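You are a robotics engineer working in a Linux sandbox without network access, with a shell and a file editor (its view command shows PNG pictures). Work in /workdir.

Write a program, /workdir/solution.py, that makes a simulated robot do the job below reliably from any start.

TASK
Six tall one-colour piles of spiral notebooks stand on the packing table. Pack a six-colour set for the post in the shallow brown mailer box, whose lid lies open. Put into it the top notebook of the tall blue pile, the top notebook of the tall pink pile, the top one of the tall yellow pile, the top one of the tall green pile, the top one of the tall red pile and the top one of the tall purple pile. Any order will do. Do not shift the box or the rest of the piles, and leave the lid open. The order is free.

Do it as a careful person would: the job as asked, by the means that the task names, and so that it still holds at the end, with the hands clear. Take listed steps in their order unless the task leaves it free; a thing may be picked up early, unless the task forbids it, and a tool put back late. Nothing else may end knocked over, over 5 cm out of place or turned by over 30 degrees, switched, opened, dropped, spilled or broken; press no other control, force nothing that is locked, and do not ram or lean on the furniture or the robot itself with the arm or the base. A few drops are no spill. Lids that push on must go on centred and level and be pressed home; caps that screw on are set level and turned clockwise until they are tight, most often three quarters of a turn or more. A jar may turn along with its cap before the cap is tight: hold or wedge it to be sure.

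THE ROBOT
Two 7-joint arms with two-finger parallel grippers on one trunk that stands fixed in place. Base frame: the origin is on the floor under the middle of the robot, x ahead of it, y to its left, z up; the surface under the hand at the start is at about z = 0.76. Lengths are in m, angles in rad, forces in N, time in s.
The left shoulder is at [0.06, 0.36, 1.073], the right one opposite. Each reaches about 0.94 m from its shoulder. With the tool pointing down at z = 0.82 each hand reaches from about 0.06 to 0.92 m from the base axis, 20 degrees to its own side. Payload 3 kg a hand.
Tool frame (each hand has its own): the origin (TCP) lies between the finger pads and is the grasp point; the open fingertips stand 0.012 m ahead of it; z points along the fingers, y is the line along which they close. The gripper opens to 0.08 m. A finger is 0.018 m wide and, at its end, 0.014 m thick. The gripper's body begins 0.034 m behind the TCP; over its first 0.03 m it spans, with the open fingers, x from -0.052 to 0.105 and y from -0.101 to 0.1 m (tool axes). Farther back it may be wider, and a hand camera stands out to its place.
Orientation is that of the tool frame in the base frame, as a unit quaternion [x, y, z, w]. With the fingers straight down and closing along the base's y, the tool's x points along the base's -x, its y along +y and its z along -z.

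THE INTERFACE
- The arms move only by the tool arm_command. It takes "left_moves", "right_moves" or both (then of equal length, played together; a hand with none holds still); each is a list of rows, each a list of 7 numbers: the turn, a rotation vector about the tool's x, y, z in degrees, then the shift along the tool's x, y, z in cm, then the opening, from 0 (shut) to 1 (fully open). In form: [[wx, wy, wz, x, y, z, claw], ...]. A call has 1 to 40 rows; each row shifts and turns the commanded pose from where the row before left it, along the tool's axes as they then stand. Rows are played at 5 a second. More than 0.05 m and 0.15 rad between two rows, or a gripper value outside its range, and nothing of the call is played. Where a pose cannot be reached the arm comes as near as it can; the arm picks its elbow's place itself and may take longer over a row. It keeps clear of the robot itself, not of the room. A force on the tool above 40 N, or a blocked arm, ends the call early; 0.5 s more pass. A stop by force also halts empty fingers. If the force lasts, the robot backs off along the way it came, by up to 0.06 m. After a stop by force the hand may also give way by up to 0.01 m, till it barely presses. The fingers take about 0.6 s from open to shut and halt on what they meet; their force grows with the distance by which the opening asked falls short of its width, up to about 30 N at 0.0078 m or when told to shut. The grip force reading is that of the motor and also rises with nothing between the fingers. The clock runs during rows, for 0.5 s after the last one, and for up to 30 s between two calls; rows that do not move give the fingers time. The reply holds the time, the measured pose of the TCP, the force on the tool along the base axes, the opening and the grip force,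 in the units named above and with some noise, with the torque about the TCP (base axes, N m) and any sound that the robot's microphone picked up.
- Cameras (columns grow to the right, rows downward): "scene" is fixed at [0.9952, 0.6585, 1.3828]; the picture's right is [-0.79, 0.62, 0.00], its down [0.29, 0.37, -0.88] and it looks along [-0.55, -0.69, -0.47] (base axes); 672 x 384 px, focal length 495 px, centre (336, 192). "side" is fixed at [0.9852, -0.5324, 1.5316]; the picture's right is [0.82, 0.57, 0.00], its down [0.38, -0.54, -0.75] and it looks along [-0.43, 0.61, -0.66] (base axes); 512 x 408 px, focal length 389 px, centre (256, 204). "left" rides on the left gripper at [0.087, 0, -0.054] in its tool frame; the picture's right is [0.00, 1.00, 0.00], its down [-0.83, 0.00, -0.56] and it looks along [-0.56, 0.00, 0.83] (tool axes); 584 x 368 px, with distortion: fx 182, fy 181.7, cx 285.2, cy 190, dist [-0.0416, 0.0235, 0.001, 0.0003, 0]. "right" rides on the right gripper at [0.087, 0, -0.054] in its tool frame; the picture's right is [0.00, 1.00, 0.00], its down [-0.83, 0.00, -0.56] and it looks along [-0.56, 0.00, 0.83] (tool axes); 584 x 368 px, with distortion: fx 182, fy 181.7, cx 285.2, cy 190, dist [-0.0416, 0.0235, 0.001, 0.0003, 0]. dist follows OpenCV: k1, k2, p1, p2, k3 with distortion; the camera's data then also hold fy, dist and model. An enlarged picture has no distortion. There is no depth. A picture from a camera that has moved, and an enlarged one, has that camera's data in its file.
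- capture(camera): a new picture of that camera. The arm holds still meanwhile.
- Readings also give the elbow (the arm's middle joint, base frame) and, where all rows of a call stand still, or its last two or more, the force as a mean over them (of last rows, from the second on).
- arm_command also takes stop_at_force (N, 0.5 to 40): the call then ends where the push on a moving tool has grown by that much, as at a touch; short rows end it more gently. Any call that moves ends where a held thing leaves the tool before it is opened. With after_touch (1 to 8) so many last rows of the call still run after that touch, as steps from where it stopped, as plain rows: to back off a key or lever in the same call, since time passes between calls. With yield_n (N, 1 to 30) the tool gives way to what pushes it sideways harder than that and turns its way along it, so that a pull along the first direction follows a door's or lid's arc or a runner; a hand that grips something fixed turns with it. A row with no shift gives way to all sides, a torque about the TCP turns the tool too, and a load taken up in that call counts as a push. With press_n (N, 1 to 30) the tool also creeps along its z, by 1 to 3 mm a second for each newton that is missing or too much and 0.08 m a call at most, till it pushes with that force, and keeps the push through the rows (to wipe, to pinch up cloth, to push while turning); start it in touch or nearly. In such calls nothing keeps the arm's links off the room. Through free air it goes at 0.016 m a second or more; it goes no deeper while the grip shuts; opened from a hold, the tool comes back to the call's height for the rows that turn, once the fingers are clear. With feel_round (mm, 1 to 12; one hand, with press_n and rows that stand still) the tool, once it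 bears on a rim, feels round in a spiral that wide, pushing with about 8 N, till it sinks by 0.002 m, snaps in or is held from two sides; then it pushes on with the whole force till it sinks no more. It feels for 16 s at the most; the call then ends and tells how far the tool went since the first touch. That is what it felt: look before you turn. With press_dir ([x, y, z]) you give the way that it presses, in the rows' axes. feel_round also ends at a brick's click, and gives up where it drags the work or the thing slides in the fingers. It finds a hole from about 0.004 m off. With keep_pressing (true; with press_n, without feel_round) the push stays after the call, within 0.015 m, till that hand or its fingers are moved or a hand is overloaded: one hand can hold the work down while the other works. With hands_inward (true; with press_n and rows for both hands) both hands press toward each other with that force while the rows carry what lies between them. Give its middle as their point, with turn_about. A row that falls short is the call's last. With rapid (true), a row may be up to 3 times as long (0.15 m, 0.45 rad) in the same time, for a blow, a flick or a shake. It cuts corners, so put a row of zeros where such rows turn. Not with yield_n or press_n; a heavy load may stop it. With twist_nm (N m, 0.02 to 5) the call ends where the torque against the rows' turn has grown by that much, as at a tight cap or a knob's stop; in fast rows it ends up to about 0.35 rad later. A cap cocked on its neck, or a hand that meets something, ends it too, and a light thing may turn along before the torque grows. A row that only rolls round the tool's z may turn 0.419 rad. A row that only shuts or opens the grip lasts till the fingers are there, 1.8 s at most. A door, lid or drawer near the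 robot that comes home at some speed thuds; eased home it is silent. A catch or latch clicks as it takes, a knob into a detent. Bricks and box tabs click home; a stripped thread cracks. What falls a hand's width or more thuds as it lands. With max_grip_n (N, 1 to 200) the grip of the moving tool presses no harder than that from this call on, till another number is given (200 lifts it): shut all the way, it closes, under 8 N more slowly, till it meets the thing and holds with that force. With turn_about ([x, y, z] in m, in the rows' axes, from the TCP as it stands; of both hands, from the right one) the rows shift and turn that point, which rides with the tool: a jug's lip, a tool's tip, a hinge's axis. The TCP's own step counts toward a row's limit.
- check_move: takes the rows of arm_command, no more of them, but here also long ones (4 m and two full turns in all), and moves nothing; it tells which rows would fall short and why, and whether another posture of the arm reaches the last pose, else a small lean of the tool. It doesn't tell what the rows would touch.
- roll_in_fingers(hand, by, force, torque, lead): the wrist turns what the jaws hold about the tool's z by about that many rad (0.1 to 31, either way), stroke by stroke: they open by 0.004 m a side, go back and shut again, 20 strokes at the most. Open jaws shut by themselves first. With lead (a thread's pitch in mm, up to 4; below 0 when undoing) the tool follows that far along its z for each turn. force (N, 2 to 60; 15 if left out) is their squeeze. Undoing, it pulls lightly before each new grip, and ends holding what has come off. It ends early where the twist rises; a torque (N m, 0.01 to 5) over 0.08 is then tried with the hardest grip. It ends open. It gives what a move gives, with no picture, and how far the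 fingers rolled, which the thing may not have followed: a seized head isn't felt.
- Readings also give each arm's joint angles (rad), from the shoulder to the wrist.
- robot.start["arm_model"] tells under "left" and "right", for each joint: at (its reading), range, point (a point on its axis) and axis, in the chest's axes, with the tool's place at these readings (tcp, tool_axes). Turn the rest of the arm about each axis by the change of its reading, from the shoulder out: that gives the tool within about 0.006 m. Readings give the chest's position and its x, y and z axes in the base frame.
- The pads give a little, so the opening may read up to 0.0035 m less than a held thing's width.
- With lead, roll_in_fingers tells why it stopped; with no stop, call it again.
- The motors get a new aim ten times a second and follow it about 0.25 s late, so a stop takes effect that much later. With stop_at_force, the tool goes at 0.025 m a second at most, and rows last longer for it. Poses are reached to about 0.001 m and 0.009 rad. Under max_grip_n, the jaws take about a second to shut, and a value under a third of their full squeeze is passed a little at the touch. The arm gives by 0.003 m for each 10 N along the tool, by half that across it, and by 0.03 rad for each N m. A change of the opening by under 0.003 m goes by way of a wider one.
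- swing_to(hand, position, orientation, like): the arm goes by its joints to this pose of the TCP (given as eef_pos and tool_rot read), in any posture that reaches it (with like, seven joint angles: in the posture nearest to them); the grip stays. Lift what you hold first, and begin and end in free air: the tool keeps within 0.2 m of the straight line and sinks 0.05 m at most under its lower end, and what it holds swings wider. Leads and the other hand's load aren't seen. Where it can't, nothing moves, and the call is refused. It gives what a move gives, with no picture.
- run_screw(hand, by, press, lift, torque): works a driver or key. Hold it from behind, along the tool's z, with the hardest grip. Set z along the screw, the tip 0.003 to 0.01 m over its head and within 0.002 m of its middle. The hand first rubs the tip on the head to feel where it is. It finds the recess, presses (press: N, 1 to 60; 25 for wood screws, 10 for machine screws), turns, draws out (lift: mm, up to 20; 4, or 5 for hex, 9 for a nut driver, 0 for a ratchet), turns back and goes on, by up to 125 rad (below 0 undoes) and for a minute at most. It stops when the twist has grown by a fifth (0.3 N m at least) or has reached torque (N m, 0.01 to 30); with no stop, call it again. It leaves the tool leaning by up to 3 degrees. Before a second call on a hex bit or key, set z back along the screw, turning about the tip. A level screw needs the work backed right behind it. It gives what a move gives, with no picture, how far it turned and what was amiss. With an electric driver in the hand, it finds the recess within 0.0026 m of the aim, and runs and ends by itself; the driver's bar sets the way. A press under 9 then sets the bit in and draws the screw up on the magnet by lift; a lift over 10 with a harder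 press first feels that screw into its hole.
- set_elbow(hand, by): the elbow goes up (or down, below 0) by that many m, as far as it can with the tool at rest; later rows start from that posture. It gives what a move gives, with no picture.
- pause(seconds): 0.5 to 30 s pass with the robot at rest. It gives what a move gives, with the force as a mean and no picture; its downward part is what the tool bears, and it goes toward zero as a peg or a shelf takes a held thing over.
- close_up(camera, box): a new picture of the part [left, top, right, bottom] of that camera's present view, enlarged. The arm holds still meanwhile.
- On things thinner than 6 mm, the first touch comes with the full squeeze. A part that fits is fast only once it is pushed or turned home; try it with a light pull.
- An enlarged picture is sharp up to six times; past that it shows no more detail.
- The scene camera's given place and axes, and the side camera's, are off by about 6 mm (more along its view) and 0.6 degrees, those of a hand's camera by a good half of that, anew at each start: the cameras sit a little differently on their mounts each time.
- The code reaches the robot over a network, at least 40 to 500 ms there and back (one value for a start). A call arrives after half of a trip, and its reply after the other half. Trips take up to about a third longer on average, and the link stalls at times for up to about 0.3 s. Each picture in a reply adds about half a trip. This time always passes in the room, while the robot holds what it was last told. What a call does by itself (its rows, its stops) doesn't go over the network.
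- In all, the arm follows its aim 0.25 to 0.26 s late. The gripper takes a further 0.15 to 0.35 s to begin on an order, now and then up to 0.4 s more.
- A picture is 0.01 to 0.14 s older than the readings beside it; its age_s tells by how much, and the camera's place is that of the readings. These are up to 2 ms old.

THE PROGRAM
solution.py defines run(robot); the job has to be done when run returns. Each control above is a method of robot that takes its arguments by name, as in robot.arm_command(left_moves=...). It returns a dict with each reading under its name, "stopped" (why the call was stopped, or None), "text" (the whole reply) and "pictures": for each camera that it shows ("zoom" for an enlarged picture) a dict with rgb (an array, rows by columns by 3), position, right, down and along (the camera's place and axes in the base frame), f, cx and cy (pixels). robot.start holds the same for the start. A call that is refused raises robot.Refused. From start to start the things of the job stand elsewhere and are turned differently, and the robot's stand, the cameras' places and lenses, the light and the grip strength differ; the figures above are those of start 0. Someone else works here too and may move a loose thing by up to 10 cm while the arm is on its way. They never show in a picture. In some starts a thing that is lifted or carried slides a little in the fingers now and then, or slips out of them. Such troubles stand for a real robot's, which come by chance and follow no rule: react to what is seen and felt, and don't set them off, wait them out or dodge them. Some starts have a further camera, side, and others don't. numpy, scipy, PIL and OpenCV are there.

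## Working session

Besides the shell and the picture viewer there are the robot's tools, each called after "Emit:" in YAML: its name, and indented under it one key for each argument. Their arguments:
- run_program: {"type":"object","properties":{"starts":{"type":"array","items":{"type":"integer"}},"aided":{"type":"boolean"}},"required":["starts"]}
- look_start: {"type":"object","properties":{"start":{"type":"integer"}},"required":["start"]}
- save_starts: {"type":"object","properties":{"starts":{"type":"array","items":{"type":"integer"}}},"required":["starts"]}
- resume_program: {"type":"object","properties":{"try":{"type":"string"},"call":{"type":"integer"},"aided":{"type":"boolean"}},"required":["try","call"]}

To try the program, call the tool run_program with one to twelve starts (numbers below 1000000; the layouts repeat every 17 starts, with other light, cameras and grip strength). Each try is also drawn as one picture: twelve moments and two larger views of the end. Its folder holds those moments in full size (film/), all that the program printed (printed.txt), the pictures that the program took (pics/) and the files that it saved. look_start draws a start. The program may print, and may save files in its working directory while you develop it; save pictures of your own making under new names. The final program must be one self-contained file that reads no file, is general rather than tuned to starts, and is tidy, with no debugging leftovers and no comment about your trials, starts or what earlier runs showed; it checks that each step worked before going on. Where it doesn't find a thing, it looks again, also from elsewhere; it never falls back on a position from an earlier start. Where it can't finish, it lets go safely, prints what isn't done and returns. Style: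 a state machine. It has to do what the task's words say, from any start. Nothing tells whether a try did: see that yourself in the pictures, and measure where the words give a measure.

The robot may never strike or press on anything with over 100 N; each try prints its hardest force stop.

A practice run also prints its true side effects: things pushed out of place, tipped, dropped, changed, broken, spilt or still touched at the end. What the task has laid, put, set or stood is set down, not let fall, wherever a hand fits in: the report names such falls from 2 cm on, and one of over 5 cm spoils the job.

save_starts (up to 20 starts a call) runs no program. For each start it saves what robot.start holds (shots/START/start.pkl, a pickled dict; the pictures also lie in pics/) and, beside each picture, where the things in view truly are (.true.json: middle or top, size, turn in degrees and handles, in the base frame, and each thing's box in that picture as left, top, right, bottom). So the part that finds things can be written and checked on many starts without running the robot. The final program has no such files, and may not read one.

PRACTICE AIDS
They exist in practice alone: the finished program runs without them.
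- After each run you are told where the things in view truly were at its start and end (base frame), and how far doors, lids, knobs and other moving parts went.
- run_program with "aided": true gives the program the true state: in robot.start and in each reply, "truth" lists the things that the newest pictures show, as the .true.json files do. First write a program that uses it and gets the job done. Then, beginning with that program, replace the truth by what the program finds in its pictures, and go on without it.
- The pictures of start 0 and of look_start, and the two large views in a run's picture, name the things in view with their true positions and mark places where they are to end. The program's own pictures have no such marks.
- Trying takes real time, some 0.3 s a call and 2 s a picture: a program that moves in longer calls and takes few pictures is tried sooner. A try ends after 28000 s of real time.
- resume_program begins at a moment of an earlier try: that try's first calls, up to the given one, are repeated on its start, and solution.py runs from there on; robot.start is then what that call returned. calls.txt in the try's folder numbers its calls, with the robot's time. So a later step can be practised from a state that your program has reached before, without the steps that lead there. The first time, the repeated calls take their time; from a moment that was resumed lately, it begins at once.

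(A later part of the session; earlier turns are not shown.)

```bash
cd /workdir && cat src/70_job.py
```

```text
TALL = TABLE + 0.09
SURVEY_VIEWS = [((0.36, 0.2, 1.33), (0.52, 0.14, 0.76), 0.0), ((0.55, 0.3, 1.26), (0.68, 0.05, 0.8), -1.2),
                ((0.62, -0.02, 1.24), (0.72, 0.15, 0.8), 1.0)]
FURTHER_VIEWS = [((0.6, 0.3, 1.25), (0.75, 0.3, 0.8), 0.0), ((0.45, 0.0, 1.3), (0.4, 0.1, 0.8), 1.5),
                 ((0.5, 0.1, 1.2), (0.85, 0.1, 0.85), 0.0)]
CALIBRATION_VIEWS = [(-0.4, 38, -10, (-0.12, -0.1, 0.2)), (-0.6, 65, 50, (0.03, -0.13, 0.26)),
                     (0.5, 45, 20, (-0.21, -0.03, 0.28))]
STACK_COST = (3, 0, 0, 10, 20)


class Job:
    """The state machine: each state is a method that returns the next one."""

    def __init__(self, robot):
        self.robot = robot
        self.arms = [Arm(robot, name) for name in HANDS]
        self.arm = self.colour = self.pick = self.lay = self.box = None
        self.views, self.piles, self.stacks, self.todo = [], {}, {}, []

    def run(self):
        state = self.survey
        while state:
            try:
                state = state()
            except (Setback, self.robot.Refused) as setback:
                print(f"{state.__name__}: {setback}")
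                state = self.regroup

    def other(self, arm):
        return self.arms[arm is self.arms[0]]

    def row_blocks(self):
        """The row of piles and whatever stands beside them, as one block."""
        if not self.piles:
            return [(np.array([1.0, 0.0]), 0, (0.6, 1), TABLE + 0.22)]
        covers = np.array(list(self.piles.values()))
        return [(np.array([covers[:, 0].min() + 0.38, 0]), 0, (0.5, 1), covers[:, 2].max())]

    def blocks(self):
        blocks = [(np.zeros(2), 0, (9, 9), TABLE), (np.zeros(2), 0, (0.03, 0.03), 2)]
        blocks += [(c[:3] + 0.012 * level(c[3]), c[3], (0.075, 0.055), c[2]) for c in self.piles.values()]
        if self.box is not None:
            middle, heading = self.box[:2], self.box[2]
            blocks += [(middle - back * level(heading)[:2], heading, half, RIM + rise)
                       for back, half, rise in ((0, BOX_HALF, 0), (0.2, (0.07, 0.09), 0.026), (0.36, (0.1, 0.14), 0.06))]
        return blocks

    def rate(self, arm, way):
        return arm.rate(way, self.blocks(), self.other(arm).body())

    def go(self, arm, way):
        """Swings the arm to the start of the way, in a posture that suits all of it."""
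        postures = self.rate(arm, way)[0][:20]
        blocks = self.blocks() + self.row_blocks()
        arm.swing(way[0], sorted(postures, key=lambda q: -min(round(arm.swing_room(q, blocks), 2), 0.02)))

    def park(self, arm):
        if not arm.parked:
            mirror = np.array([1, arm.outward, 1])
            self.go(arm, [look_pose((0.25, 0.75, 1.35) * mirror, (0.45, 0.6, TABLE) * mirror, -0.3 * arm.outward)])
            arm.parked = True

    def tour(self, arm, poses, middle=None, half=0.0):
        """Views from those of the poses that the arm can take."""
        self.park(self.other(arm))
        views = []
        for pose in poses:
            if len(self.rate(arm, [pose])[0]):
                self.go(arm, [pose])
                views.append(arm.look(middle, half))
        return views

    def lays(self, arm, side):
        """The ways in which this arm can lay a notebook in the box, cheapest first."""
        found = []
        for place in itertools.product((1, -1), repeat=2):
            layers = len(self.stacks.get(place, ()))
            if (place[0], -place[1]) in self.stacks or layers >= len(STACK_COST):
                continue
            for steepest in np.radians([90, 80, 70, 60]):
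                lay = Lay(arm, self.box, place, layers, side, steepest)
                costs = self.rate(arm, lay.way)[1]
                if len(costs):
                    hand = np.array([position + HAND_BALLS[:, :3] @ axes.T for position, axes in lay.way])
                    room = clearance(hand, HAND_BALLS[:, 3], self.row_blocks()).min()
                    found.append((costs[0] - 12 * steepest + STACK_COST[layers] + 600 * max(0, 0.03 - room), lay))
                    if costs[0] < 5:
                        break
        return sorted(found, key=lambda f: f[0])

    def survey(self):
        for spots in (SURVEY_VIEWS, FURTHER_VIEWS):
            for arm in self.arms:
                mirror = np.array([1, arm.outward, 1])
                self.views += self.tour(arm, [look_pose(eye * mirror, target * mirror, heading * arm.outward)
                                              for eye, target, heading in spots])
            for colour in HUES:
                cover, score = find_cover(self.views, colour, TALL, TALL + 0.18)
                NOTE('pile', colour, cover, score)
                if score > 0.5:
                    cover[3] = (cover[3] + np.pi / 2) % np.pi - np.pi / 2
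                    self.piles[colour] = cover
            box, score = find_box(self.views, (0.5, 0), 0.5)
            NOTE('box', 'survey', box, score)
            self.box = box if score > 0.44 else None
            if self.box is not None and len(self.piles) == len(HUES):
                break
        if self.box is None:
            return self.finish
        row = sorted(self.piles, key=lambda colour: -self.piles[colour][1])
        half = len(row) // 2
        shares = [[(self.arms[0], colour) for colour in row[:half]], [(self.arms[1], colour) for colour in row[half:][::-1]]]
        self.todo = sum(shares[::1 if self.box[1] < 0 else -1], [])
        return self.choose

    def choose(self):
        if not self.todo:
            return self.finish
        self.arm, self.colour = self.todo.pop(0)
        self.park(self.other(self.arm))
        return self.inspect if self.arm.calibrated else self.calibrate

    def calibrate(self):
        arm = self.arm
        row = sorted(self.piles.values(), key=lambda cover: -arm.outward * cover[1])
        middle = np.mean([cover[:3] for cover in row[:4]], 0)
        poses = []
        for side in (1, -1):
            for heading, pitch, roll, spot in CALIBRATION_VIEWS[::side]:
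                axes = pitched(side * heading, np.radians(pitch), side) @ turn(-side * np.radians(roll) * UP)
                offset = axes @ (LENS + LENS_AXES @ np.multiply(spot, (side, 1, 1)))
                poses.append(arm.drawn_in((middle - offset, axes)))
        mount = find_mount(self.tour(arm, poses, middle, 0.15), middle)
        NOTE('mount', arm.name, mount, middle)
        if mount is None:
            raise Setback("the camera's place on the hand was not found")
        arm.mount, arm.calibrated = mount, True
        return self.inspect

    def inspect(self):
        arm, cover = self.arm, self.piles[self.colour]
        options = []
        for side in (1, -1):
            costs, lays = self.rate(arm, Pick(cover, side).way)[1], self.lays(arm, side)
            if len(costs) and lays:
                options.append((costs[0] + lays[0][0], side))
        if not options:
            raise Setback("out of reach")
        pick = Pick(cover, min(options)[1])
        self.go(arm, pick.way)
        views = []
        for pose in pick.looks:
            arm.follow([pose, pose])
            views.append(arm.look(cover[:3], 0.08))
        cover, score = fit_cover(views, self.colour, cover)
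        NOTE('cover', self.colour, cover, score)
        if score < 0.6:
            raise Setback("the notebook is not where it was")
        self.pick = Pick(cover, pick.side)
        return self.take

    def take(self):
        arm, pick = self.arm, self.pick
        if arm.feel(pick.hook, 5):
            raise Setback("the finger met something on its way under the notebook")
        arm.follow(pick.tilt, 0.005, 0.05)
        arm.grip(0.016, 6)
        arm.grip(0)
        NOTE('hand', 'shut', arm)
        if not arm.holding():
            raise Setback("the fingers missed the notebook")
        arm.follow(pick.lift, 0.02)
        return self.carry

    def carry(self):
        arm = self.arm
        lays = self.lays(arm, self.pick.side)
        if not lays:
            raise Setback("the box is out of reach")
        lay = lays[0][1]
        self.go(arm, lay.way)
        if not arm.holding():
            raise Setback("the notebook slipped out")
        box, score = find_box([arm.look()], self.box[:2], 0.12, self.box)
        NOTE('box', 'hover', box, score)
        if score < 0.4 or np.linalg.norm((box - self.box) * (1, 1, 0.1)) > 0.012:
            return self.refind_box
        self.box = box
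        self.lay = Lay(arm, box, lay.place, len(self.stacks.get(lay.place, ())), lay.side, lay.steepest)
        return self.put

    def refind_box(self):
        arm, middle = self.arm, np.array([*self.box[:2], RIM])
        out = (middle - arm.kin.shoulder) * (1, 1, 0)
        heading = np.arctan2(out[1], out[0])
        eye = middle + 0.42 * UP - unit(out) * max(0, np.linalg.norm(out) - 0.5)
        box, score = find_box(self.tour(arm, [look_pose(eye, middle, heading)]), self.box[:2], 0.2)
        NOTE('box', 'again', box, score)
        if score < 0.44:
            raise Setback("the box was not found")
        self.box = box
        return self.carry

    def put(self):
        arm, lay = self.arm, self.lay
        arm.follow([lay.over], 0.02)
        if arm.feel([lay.down], 2):
            raise Setback("the notebook met something on its way into the box")
        arm.feel([lay.touch], 2, 0.0015)
        NOTE('hand', 'touch', arm, lay)
        if not arm.holding():
            raise Setback("the notebook slipped out")
        arm.grip(0.018)
        arm.follow(lay.lower[:1], 0.004)
        arm.grip(OPEN, 5)
        NOTE('hand', 'open', arm, lay)
        arm.follow(lay.lower[1:], 0.006)
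        NOTE('hand', 'low', arm, lay)
        arm.follow([lay.out], 0.002)
        NOTE('hand', 'out', arm, lay)
        arm.follow(lay.away)
        return self.verify

    def verify(self):
        view = self.arm.look()
        values, seen = view.sample(tint(view, self.colour), placed(cover_outline(-0.02), self.lay.cover[None]))
        NOTE('verify', self.colour, seen.mean(), values[seen].mean())
        self.arm.follow([self.lay.hover])
        if (values * seen).sum() <= 0.5 * seen.sum():
            raise Setback("the notebook does not lie in its place")
        self.stacks.setdefault(self.lay.place, []).append(self.colour)
        return self.choose

    def regroup(self):
        self.arm.grip(OPEN)
        self.arm.follow([shifted(self.arm.aim, max(0.01, 1.08 - self.arm.aim[0][2]) * UP)])
        for arm in (self.arm,):
                mirror = np.array([1, arm.outward, 1])
                self.tour(arm, [look_pose(eye * mirror, target * mirror, heading * arm.outward)
                                              for eye, target, heading in SURVEY_VIEWS])
        return self.choose

    def finish(self):
        for arm in self.arms:
            self.park(arm)
        packed = sum(self.stacks.values(), [])
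        missing = [colour for colour in HUES if colour not in packed]
        print("Not packed: " + ", ".join(missing) if missing else "All six notebooks are in the box.")


def run(robot):
    Job(robot).run()
```

```bash
cd /workdir && cat src_v1/*.py | grep -v '^ *NOTE(' > solution.py && python3 -m py_compile solution.py && cat scene.py dev.py pr.sh last.sh xb.sh exp/rhead.py exp/r6.py exp/model.py; cat src_v1/60_ways.py
```

```text
import glob,pickle,json,sys,time
def NOTE(*a): pass
for f in sorted(glob.glob('/workdir/src/*.py')): exec(compile(open(f).read(),f,'exec'))
np.set_printoptions(precision=2,suppress=True,linewidth=200)
P0=np.array([(0.715,-0.275,0.91),(0.72,-0.172,0.91),(0.715,-0.058,0.9),(0.714,0.062,0.92),(0.719,0.172,0.928),(0.75,0.302,0.944)])
def things(n):
    T={}
    for f in glob.glob(f'/workdir/shots/{n}/**/*.true.json',recursive=True):
        j=json.load(open(f)); j=j if isinstance(j,list) else j.get('things',j)
        for t in j: T[t['name'],tuple(t['centre'])]=t
    return list(T.values())
def scene(n):
    class Rb: start=pickle.load(open(f'/workdir/shots/{n}/start.pkl','rb'))
    job=Job(Rb); T=things(n)
    b=[t for t in T if t['name']=='mailer box'][0]; job.box=np.array([*b['centre'][:2],np.radians(b['yaw'])])
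    p=max([t for t in T if t['name']=='spiral notebook'],key=lambda t:t['centre'][2]); off=np.array([*(p['centre']-P0[5])[:2],0])+[0,0.0047,0]
    job.piles={c:np.array([*(x+off),0]) for c,x in zip(HUES,P0)}
    for arm in job.arms:
        m=np.array([1,arm.outward,1]); pose=look_pose((0.25,0.75,1.35)*m,(0.45,0.6,TABLE)*m,-0.3*arm.outward)
        arm.reply=dict(arm.reply); arm.reply[arm.name+'_joint angles']=job.rate(arm,[pose])[0][0]
    return job
import pickle,glob,sys,time,re
for f in sorted(glob.glob('/workdir/src/[1-6]*.py')): exec(compile(open(f).read(),f,'exec'))
from mont import mont
np.set_printoptions(precision=1,suppress=True,linewidth=200)
def raw(d): return pickle.load(open(d+'/rec.pkl','rb'))
def bgr(v): return v.rgb[...,::-1].copy()
def calviews(rec,h): return [View(r[2],np.zeros(6)) for r in rec if r[0]=='calibrate' and r[1]==h],([r[2] for r in rec if r[0]=='middle' and r[1]==h]+[None])[0]
for d in $(ls -d runs/$(basename $(sh last.sh) | cut -c1-3)_*); do echo "== $d"; grep -v "^ *$" $d/printed.txt | grep -E "${1:-.}" | cut -c1-${2:-170}; done
ls -dt /workdir/runs/*/ | head -${1:-1}
cat src/*.py exp/model.py exp/rhead.py exp/$1.py > solution.py; python3 -m py_compile solution.py

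import pickle
np.set_printoptions(precision=1,suppress=True,linewidth=200)
def NOTE(*a): pass
def downward(h):
    y=level(h); return np.column_stack([np.cross(y,-UP),y,-UP])
def run(robot):

    for k in MODEL: robot.start.setdefault(k,MODEL[k])
    job=Job(robot); L,R=job.arms
    def near(arm,name,p): return min([t for t in arm.reply['truth'] if t['name']==name],key=lambda t:np.linalg.norm(np.array(t['centre'])-p),default=None)
    def log(arm,tag):
        p,A=arm.pose(); t=near(arm,'spiral notebook',p); c=near(arm,'notebook cover',p)
        print('%5.1f %-8s'%(arm.reply['time_s'],tag),1000*p,'aim',1000*(arm.aim[0]-p),'w %.1f'%(1000*arm.read('grip_width')),'F',arm.read('force'),t and (t['centre'],t['yaw'],t['tilt']),c and np.linalg.norm(c['centre']-p)<0.15 and (c['pivot'],c['now']),arm.reply['stopped'] or '')
    def snap(arm): arm.reply=dict(arm.reply,truth=robot.capture(camera=arm.name)['truth'])
    try: body(robot,job,L,R,near,log,snap)
    except Exception as e: import traceback; print(traceback.format_exc()[-500:])
    finally: print(' '*3000)
def body(robot,job,L,R,near,log,snap):
  arm=R
  trials=((0.009,14,0.007),(0.005,14,0.007),(0.001,14,0.007),(-0.003,14,0.007),(0.012,14,0.007),(0.007,14,0.005),(0.004,14,0.007))
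  for n,(off,lean,press) in enumerate(trials):
    snap(arm); t=near(arm,'spiral notebook',arm.aim[0]); yaw=np.radians(t['yaw']); u=level(yaw); print('--',off,lean,press)
    coil=np.array([*t['centre'][:2],TABLE+0.006])-0.035*u
    side=int(np.sign(downward(yaw)[:,0]@level(yaw+np.pi*1.5))); A=pitched(yaw+np.pi,np.radians(90+lean),side); v=-side*A[:,1]
    on=(coil-A[:,2]*(0.006+PAD_TIP)+v*(0.04+off),A)
    def lg(tag):
        p,M=arm.pose(); t=near(arm,'spiral notebook',p); c=near(arm,'notebook cover',p); w=arm.read('grip_width'); k=np.array(c['pivot'])
        print(' %-7s w %4.1f coil %5.1f z %4.1f A %5.1f depth %5.1f tilt %d yaw %s'%(tag,1000*w,1000*(k-coil)@u,1000*(k[2]-TABLE),1000*((p-k)@M[:,1]*-side-w/2),1000*((k-p)@M[:,2]-PAD_TIP),180-t['tilt'],t['yaw']),arm.read('force'),(arm.reply['stopped'] or '')[30:60])
    arm.follow([shifted(on,0.03*UP),shifted(on,0.005*UP)],0.01); snap(arm)
    arm.feel([shifted(on,-0.006*UP)],3,0.001)
    p=shifted(arm.aim,-press*UP)
    arm.follow([p,shifted(p,-0.012*u)],0.0015); lg('rolled')
    rows=np.array(arm.rows([shifted(p,-0.018*u-0.011*v)],0.003,1)+arm.rows([shifted(p,-0.021*u-0.011*v)],0.0015,1)); rows[:,6]=np.interp(np.arange(len(rows)),(-1,4),(1,0.058/OPEN)); arm.opening=0.058; arm.play(rows); lg('under')
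    w=float(arm.read('grip_width')); c=(arm.pose()[0]+v*(w/2-0.058)+A[:,2]*0.016)*[1,1,0]+(TABLE+0.006)*UP
    last=n==len(trials)-1
    arm.opening=0.066
    for a in (42,) if not last else (42,53,64):
        arm.play(arm.rows([propping(c,yaw+np.pi,side,np.radians(a),np.pi/2,0.063,0.066)],0.004,0.04)); lg('up %d'%a)
    if not last: arm.grip(OPEN); arm.follow([shifted(arm.aim,0.025*u-0.012*UP),shifted(arm.aim,0.04*u-0.012*UP),shifted(arm.aim,0.04*u+0.04*UP)],0.006)
  arm.grip(0.016,6); arm.grip(0); lg('shut')
  arm.follow([shifted(arm.aim,0.2*UP)],0.01); lg('lift');  snap(arm)
MODEL={'arm_model': {'left': {'at': [0.42761, -0.10158, 0.10437, 2.02196, 0.01134, 1.22068, 0.52796], 'range': [[-2.86234, 2.86234], [-1.72788, 1.72788], [-2.86234, 2.86234], [0.10472, 3.03687], [-2.86234, 2.86234], [-0.57596, 3.12414], [-3.64774, 2.07694]], 'point': [[0.06, 0.36, 0.0], [0.06, 0.36, 0.0], [0.0308, 0.3733, 0.3144], [0.1015, 0.3316, 0.3227], [0.4372, 0.135, 0.2685], [0.4372, 0.135, 0.2685], [0.5132, 0.0907, 0.1615]], 'axis': [[0.0, 0.0, -1.0], [0.4146, 0.91, 0.0], [0.0923, -0.0421, -0.9948], [0.5068, 0.862, 0.0106], [-0.8116, 0.4729, 0.3429], [0.5035, 0.864, 0.0], [-0.0001, 0.0001, 1.0]], 'slides': [False, False, False, False, False, False, False], 'tcp': [0.5132, 0.0906, 0.0615], 'tool_axes': [[-1.0, -0.0003, -0.0001], [-0.0003, 1.0, -0.0001], [0.0001, -0.0001, -1.0]]}, 'right': {'at': [0.04416, -0.36739, -0.02374, 2.17032, -0.00873, 1.33867, 0.02374], 'range': [[-2.86234, 2.86234], [-1.72788, 1.72788], [-2.86234, 2.86234], [0.10472, 3.03687], [-2.86234, 2.86234], [-0.57596, 3.12414], [-3.64774, 2.07694]], 'point': [[0.06, -0.36, 0.0], [0.06, -0.36, 0.0], [-0.0534, -0.365, 0.2949], [0.0236, -0.3636, 0.3245], [0.4162, -0.3548, 0.3165], [0.4162, -0.3548, 0.3165], [0.5042, -0.3527, 0.2095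]], 'axis': [[0.0, 0.0, 1.0], [-0.0442, 0.999, 0.0], [-0.3588, -0.0159, 0.9333], [-0.0221, 0.9997, 0.0085], [0.9729, 0.0235, -0.2301], [-0.0241, 0.9997, 0.0], [0.0, 0.0, -1.0]], 'slides': [False, False, False, False, False, False, False], 'tcp': [0.5042, -0.3527, 0.1095], 'tool_axes': [[-1.0, -0.0004, 0.0], [-0.0004, 1.0, 0.0], [0.0, 0.0, -1.0]]}}}


PAD_HEEL, PAD_TIP = -0.005, 0.012
HOOK_PITCH, PINCH_PITCH, LAY_PITCH = np.radians([48, 30, 57])
LAYER = 0.0105


def propping(foot, heading, side, slope, pitch, length, opening=OPEN):
    """The tool pose whose lower pad props a notebook with its heel, this length up from the foot."""
    heel = foot + length * (UP * np.sin(slope) - level(heading) * np.cos(slope))
    axes = pitched(heading, pitch, side)
    return heel + side * axes[:, 1] * (opening / 2 - 0.0005) - axes[:, 2] * PAD_HEEL, axes


class Pick:
    """Poses to hook a notebook's overhanging end, raise it, pinch it and lift it off."""

    def __init__(self, cover, side):
        self.side = side
        ahead = level(cover[3])
        end = placed(np.array([[-BOOK_LENGTH / 2, 0, -BOOK_THICKNESS]]), cover[None])[0, 0]

        def hooked(degrees, pitch):
            return propping(end + BOOK_LENGTH * ahead, cover[3], side, np.radians(degrees), pitch, BOOK_LENGTH - 0.007)

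        under, raised = shifted(hooked(0, HOOK_PITCH), -0.005 * UP), hooked(13, PINCH_PITCH)
        self.start = shifted(under, 0.16 * UP - 0.06 * ahead)
        self.looks = [shifted(under, 0.1 * UP + 0.01 * ahead), shifted(under, 0.025 * UP - 0.04 * ahead)]
        self.hook = [shifted(under, 0.008 * UP - 0.03 * ahead), shifted(under, -0.024 * ahead), under]
        self.tilt = [hooked(4, HOOK_PITCH), raised]
        self.lift = [shifted(raised, 0.03 * UP), (raised[0] + 0.14 * UP - 0.1 * ahead, under[1])]
        self.way = [self.start] + self.looks + self.hook + self.tilt + self.lift


class Lay:
    """Poses to stand a notebook on its foot across the box and let its held end down.

    place is the box's end (+1 away from the lid) and the long wall that the foot goes to.
    """

    def __init__(self, arm, box, place, layers, side, steepest):
        self.place, self.side, self.steepest = place, side, steepest
        heading = box[2] + place[1] * np.pi / 2
        ahead = level(heading)
        wall = np.array([*box[:2], TABLE + BOX_WALL + layers * LAYER])
        wall += 0.058 * place[0] * level(box[2]) + (BOX_HALF[1] - BOX_WALL) * ahead
        length = BOOK_LENGTH - 0.0055
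        self.cover = np.array([*(wall + BOOK_THICKNESS * UP - (BOOK_LENGTH / 2 + 0.003) * ahead), heading])

        # The gripper's body has to stay over the rim, and the upper finger off the cover.
        for pitch in np.arange(steepest, 0, -0.01):
            heel = RIM + 0.004 - 0.029 * np.sin(pitch) + 0.055 * np.cos(pitch)
            slope = np.arcsin(max(heel - wall[2], 0.024) / length)
            if pitch - slope < np.radians(69):
                break
        stand = propping(wall - 0.013 * ahead, heading, side, LAY_PITCH, LAY_PITCH, length, 0.009)
        near = shifted(stand, -0.024 * stand[1][:, 2])
        self.over = shifted(near, (RIM + 0.015 - wall[2]) * UP)
        self.down, self.touch = near, shifted(stand, 0.004 * stand[1][:, 2])
        self.lower = [propping(wall - 0.003 * ahead, heading, side, a, b, length)
                      for a, b in np.linspace((np.radians(36), LAY_PITCH), (slope, pitch), 6)]
        gap = BOOK_LENGTH + 0.005 + (PAD_TIP - PAD_HEEL) * np.cos(pitch) - length * np.cos(slope)
        self.out = shifted(self.lower[-1], -gap * ahead)
        self.away = [shifted(self.out, 0.06 * UP), shifted(self.over, 0.05 * UP)]
        self.hover = arm.drawn_in((np.array([*box[:2], RIM + 0.28]) + 0.04 * stand[1][:, 0] - 0.02 * ahead, stand[1]))
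        self.way = [self.hover, self.over, self.down, self.touch] + self.lower[::5] + [self.out] + self.away
```

Emit:
run_program:
  starts: [23]

```text
start 23: the program ran to its end; ended at 482 s after 220 calls; force stops 0; side effects: none; picture: runs/023_start23/film.png
truly, at the start (base frame, m): spiral notebook middle [0.75, 0.302, 0.94], turned 90.0 degrees; mailer box middle [0.478, 0.081, 0.792], turned -71.0 degrees; spiral notebook middle [0.719, 0.172, 0.924], turned 90.0 degrees; spiral notebook middle [0.714, 0.062, 0.916], turned 90.0 degrees; spiral notebook middle [0.715, -0.275, 0.906], turned 90.0 degrees; spiral notebook middle [0.72, -0.172, 0.906], turned 90.0 degrees; spiral notebook middle [0.715, -0.058, 0.896], turned 90.0 degrees; far ear of the mailer box flap middle [0.443, 0.509, 0.877], turned to 0.0 degrees (shut 95.0, open 0.0); mailer box flap middle [0.342, 0.468, 0.876], turned to 0.0 degrees (shut 100.0, open 0.0); notebook cover middle [0.715, -0.27, 0.91], turned to -0.0 degrees (shut 0.0, open 185.0); notebook cover middle [0.741, -0.277, 0.9], turned to -0.0 degrees (shut 0.0, open 185.0); spiral notebook middle [0.742, -0.281, 0.895], turned 100.0 degrees; notebook cover middle [0.741, -0.268, 0.891], turned to -0.0 degrees (shut 0.0, open 185.0); notebook cover middle [0.72, -0.167, 0.91], turned to -0.0 degrees (shut 0.0, open 185.0); spiral notebook middle [0.74, -0.263, 0.887], turned -78.0 degrees; stiff spiral notebook middle [0.743, -0.278, 0.878], turned 100.0 degrees
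truly, at the end (base frame, m): spiral notebook middle [0.474, 0.136, 0.799], turned 109.0 degrees; mailer box middle [0.478, 0.081, 0.792], turned -71.0 degrees; spiral notebook middle [0.479, 0.151, 0.808], turned 109.0 degrees; spiral notebook middle [0.521, 0.03, 0.769], turned 109.0 degrees; spiral notebook middle [0.481, 0.142, 0.769], turned 109.0 degrees; spiral notebook middle [0.474, 0.148, 0.779], turned 109.0 degrees; spiral notebook middle [0.481, 0.144, 0.789], turned 109.0 degrees
truly, parts that move: far ear of the mailer box flap turns from 95 (shut) to 0 (open) degrees: 0 at the start, 0 to 0 on the way, 0 at the end; mailer box flap turns from 100 (shut) to 0 (open) degrees: 0 at the start, 0 to 0 on the way, 0 at the end; notebook cover turns from 0 (shut) to 185 (open) degrees: -0 at the start, -0 to -0 on the way, -0 at the end; notebook cover turns from 0 (shut) to 185 (open) degrees: -0 at the start, -0 to -0 on the way, -0 at the end; notebook cover turns from 0 (shut) to 185 (open) degrees: -0 at the start, -0 to -0 on the way, -0 at the end; notebook cover turns from 0 (shut) to 185 (open) degrees: -0 at the start, -0 to -0 on the way, -0 at the end; near ear of the mailer box flap turns from 95 (shut) to 0 (open) degrees: 0 at the start, 0 to 0 on the way, 0 at the end; mailer box lid turns from 0 (shut) to 170 (open) degrees: 170 at the start, 170 to 170 on the way, 170 at the end
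All six notebooks are in the box.
```

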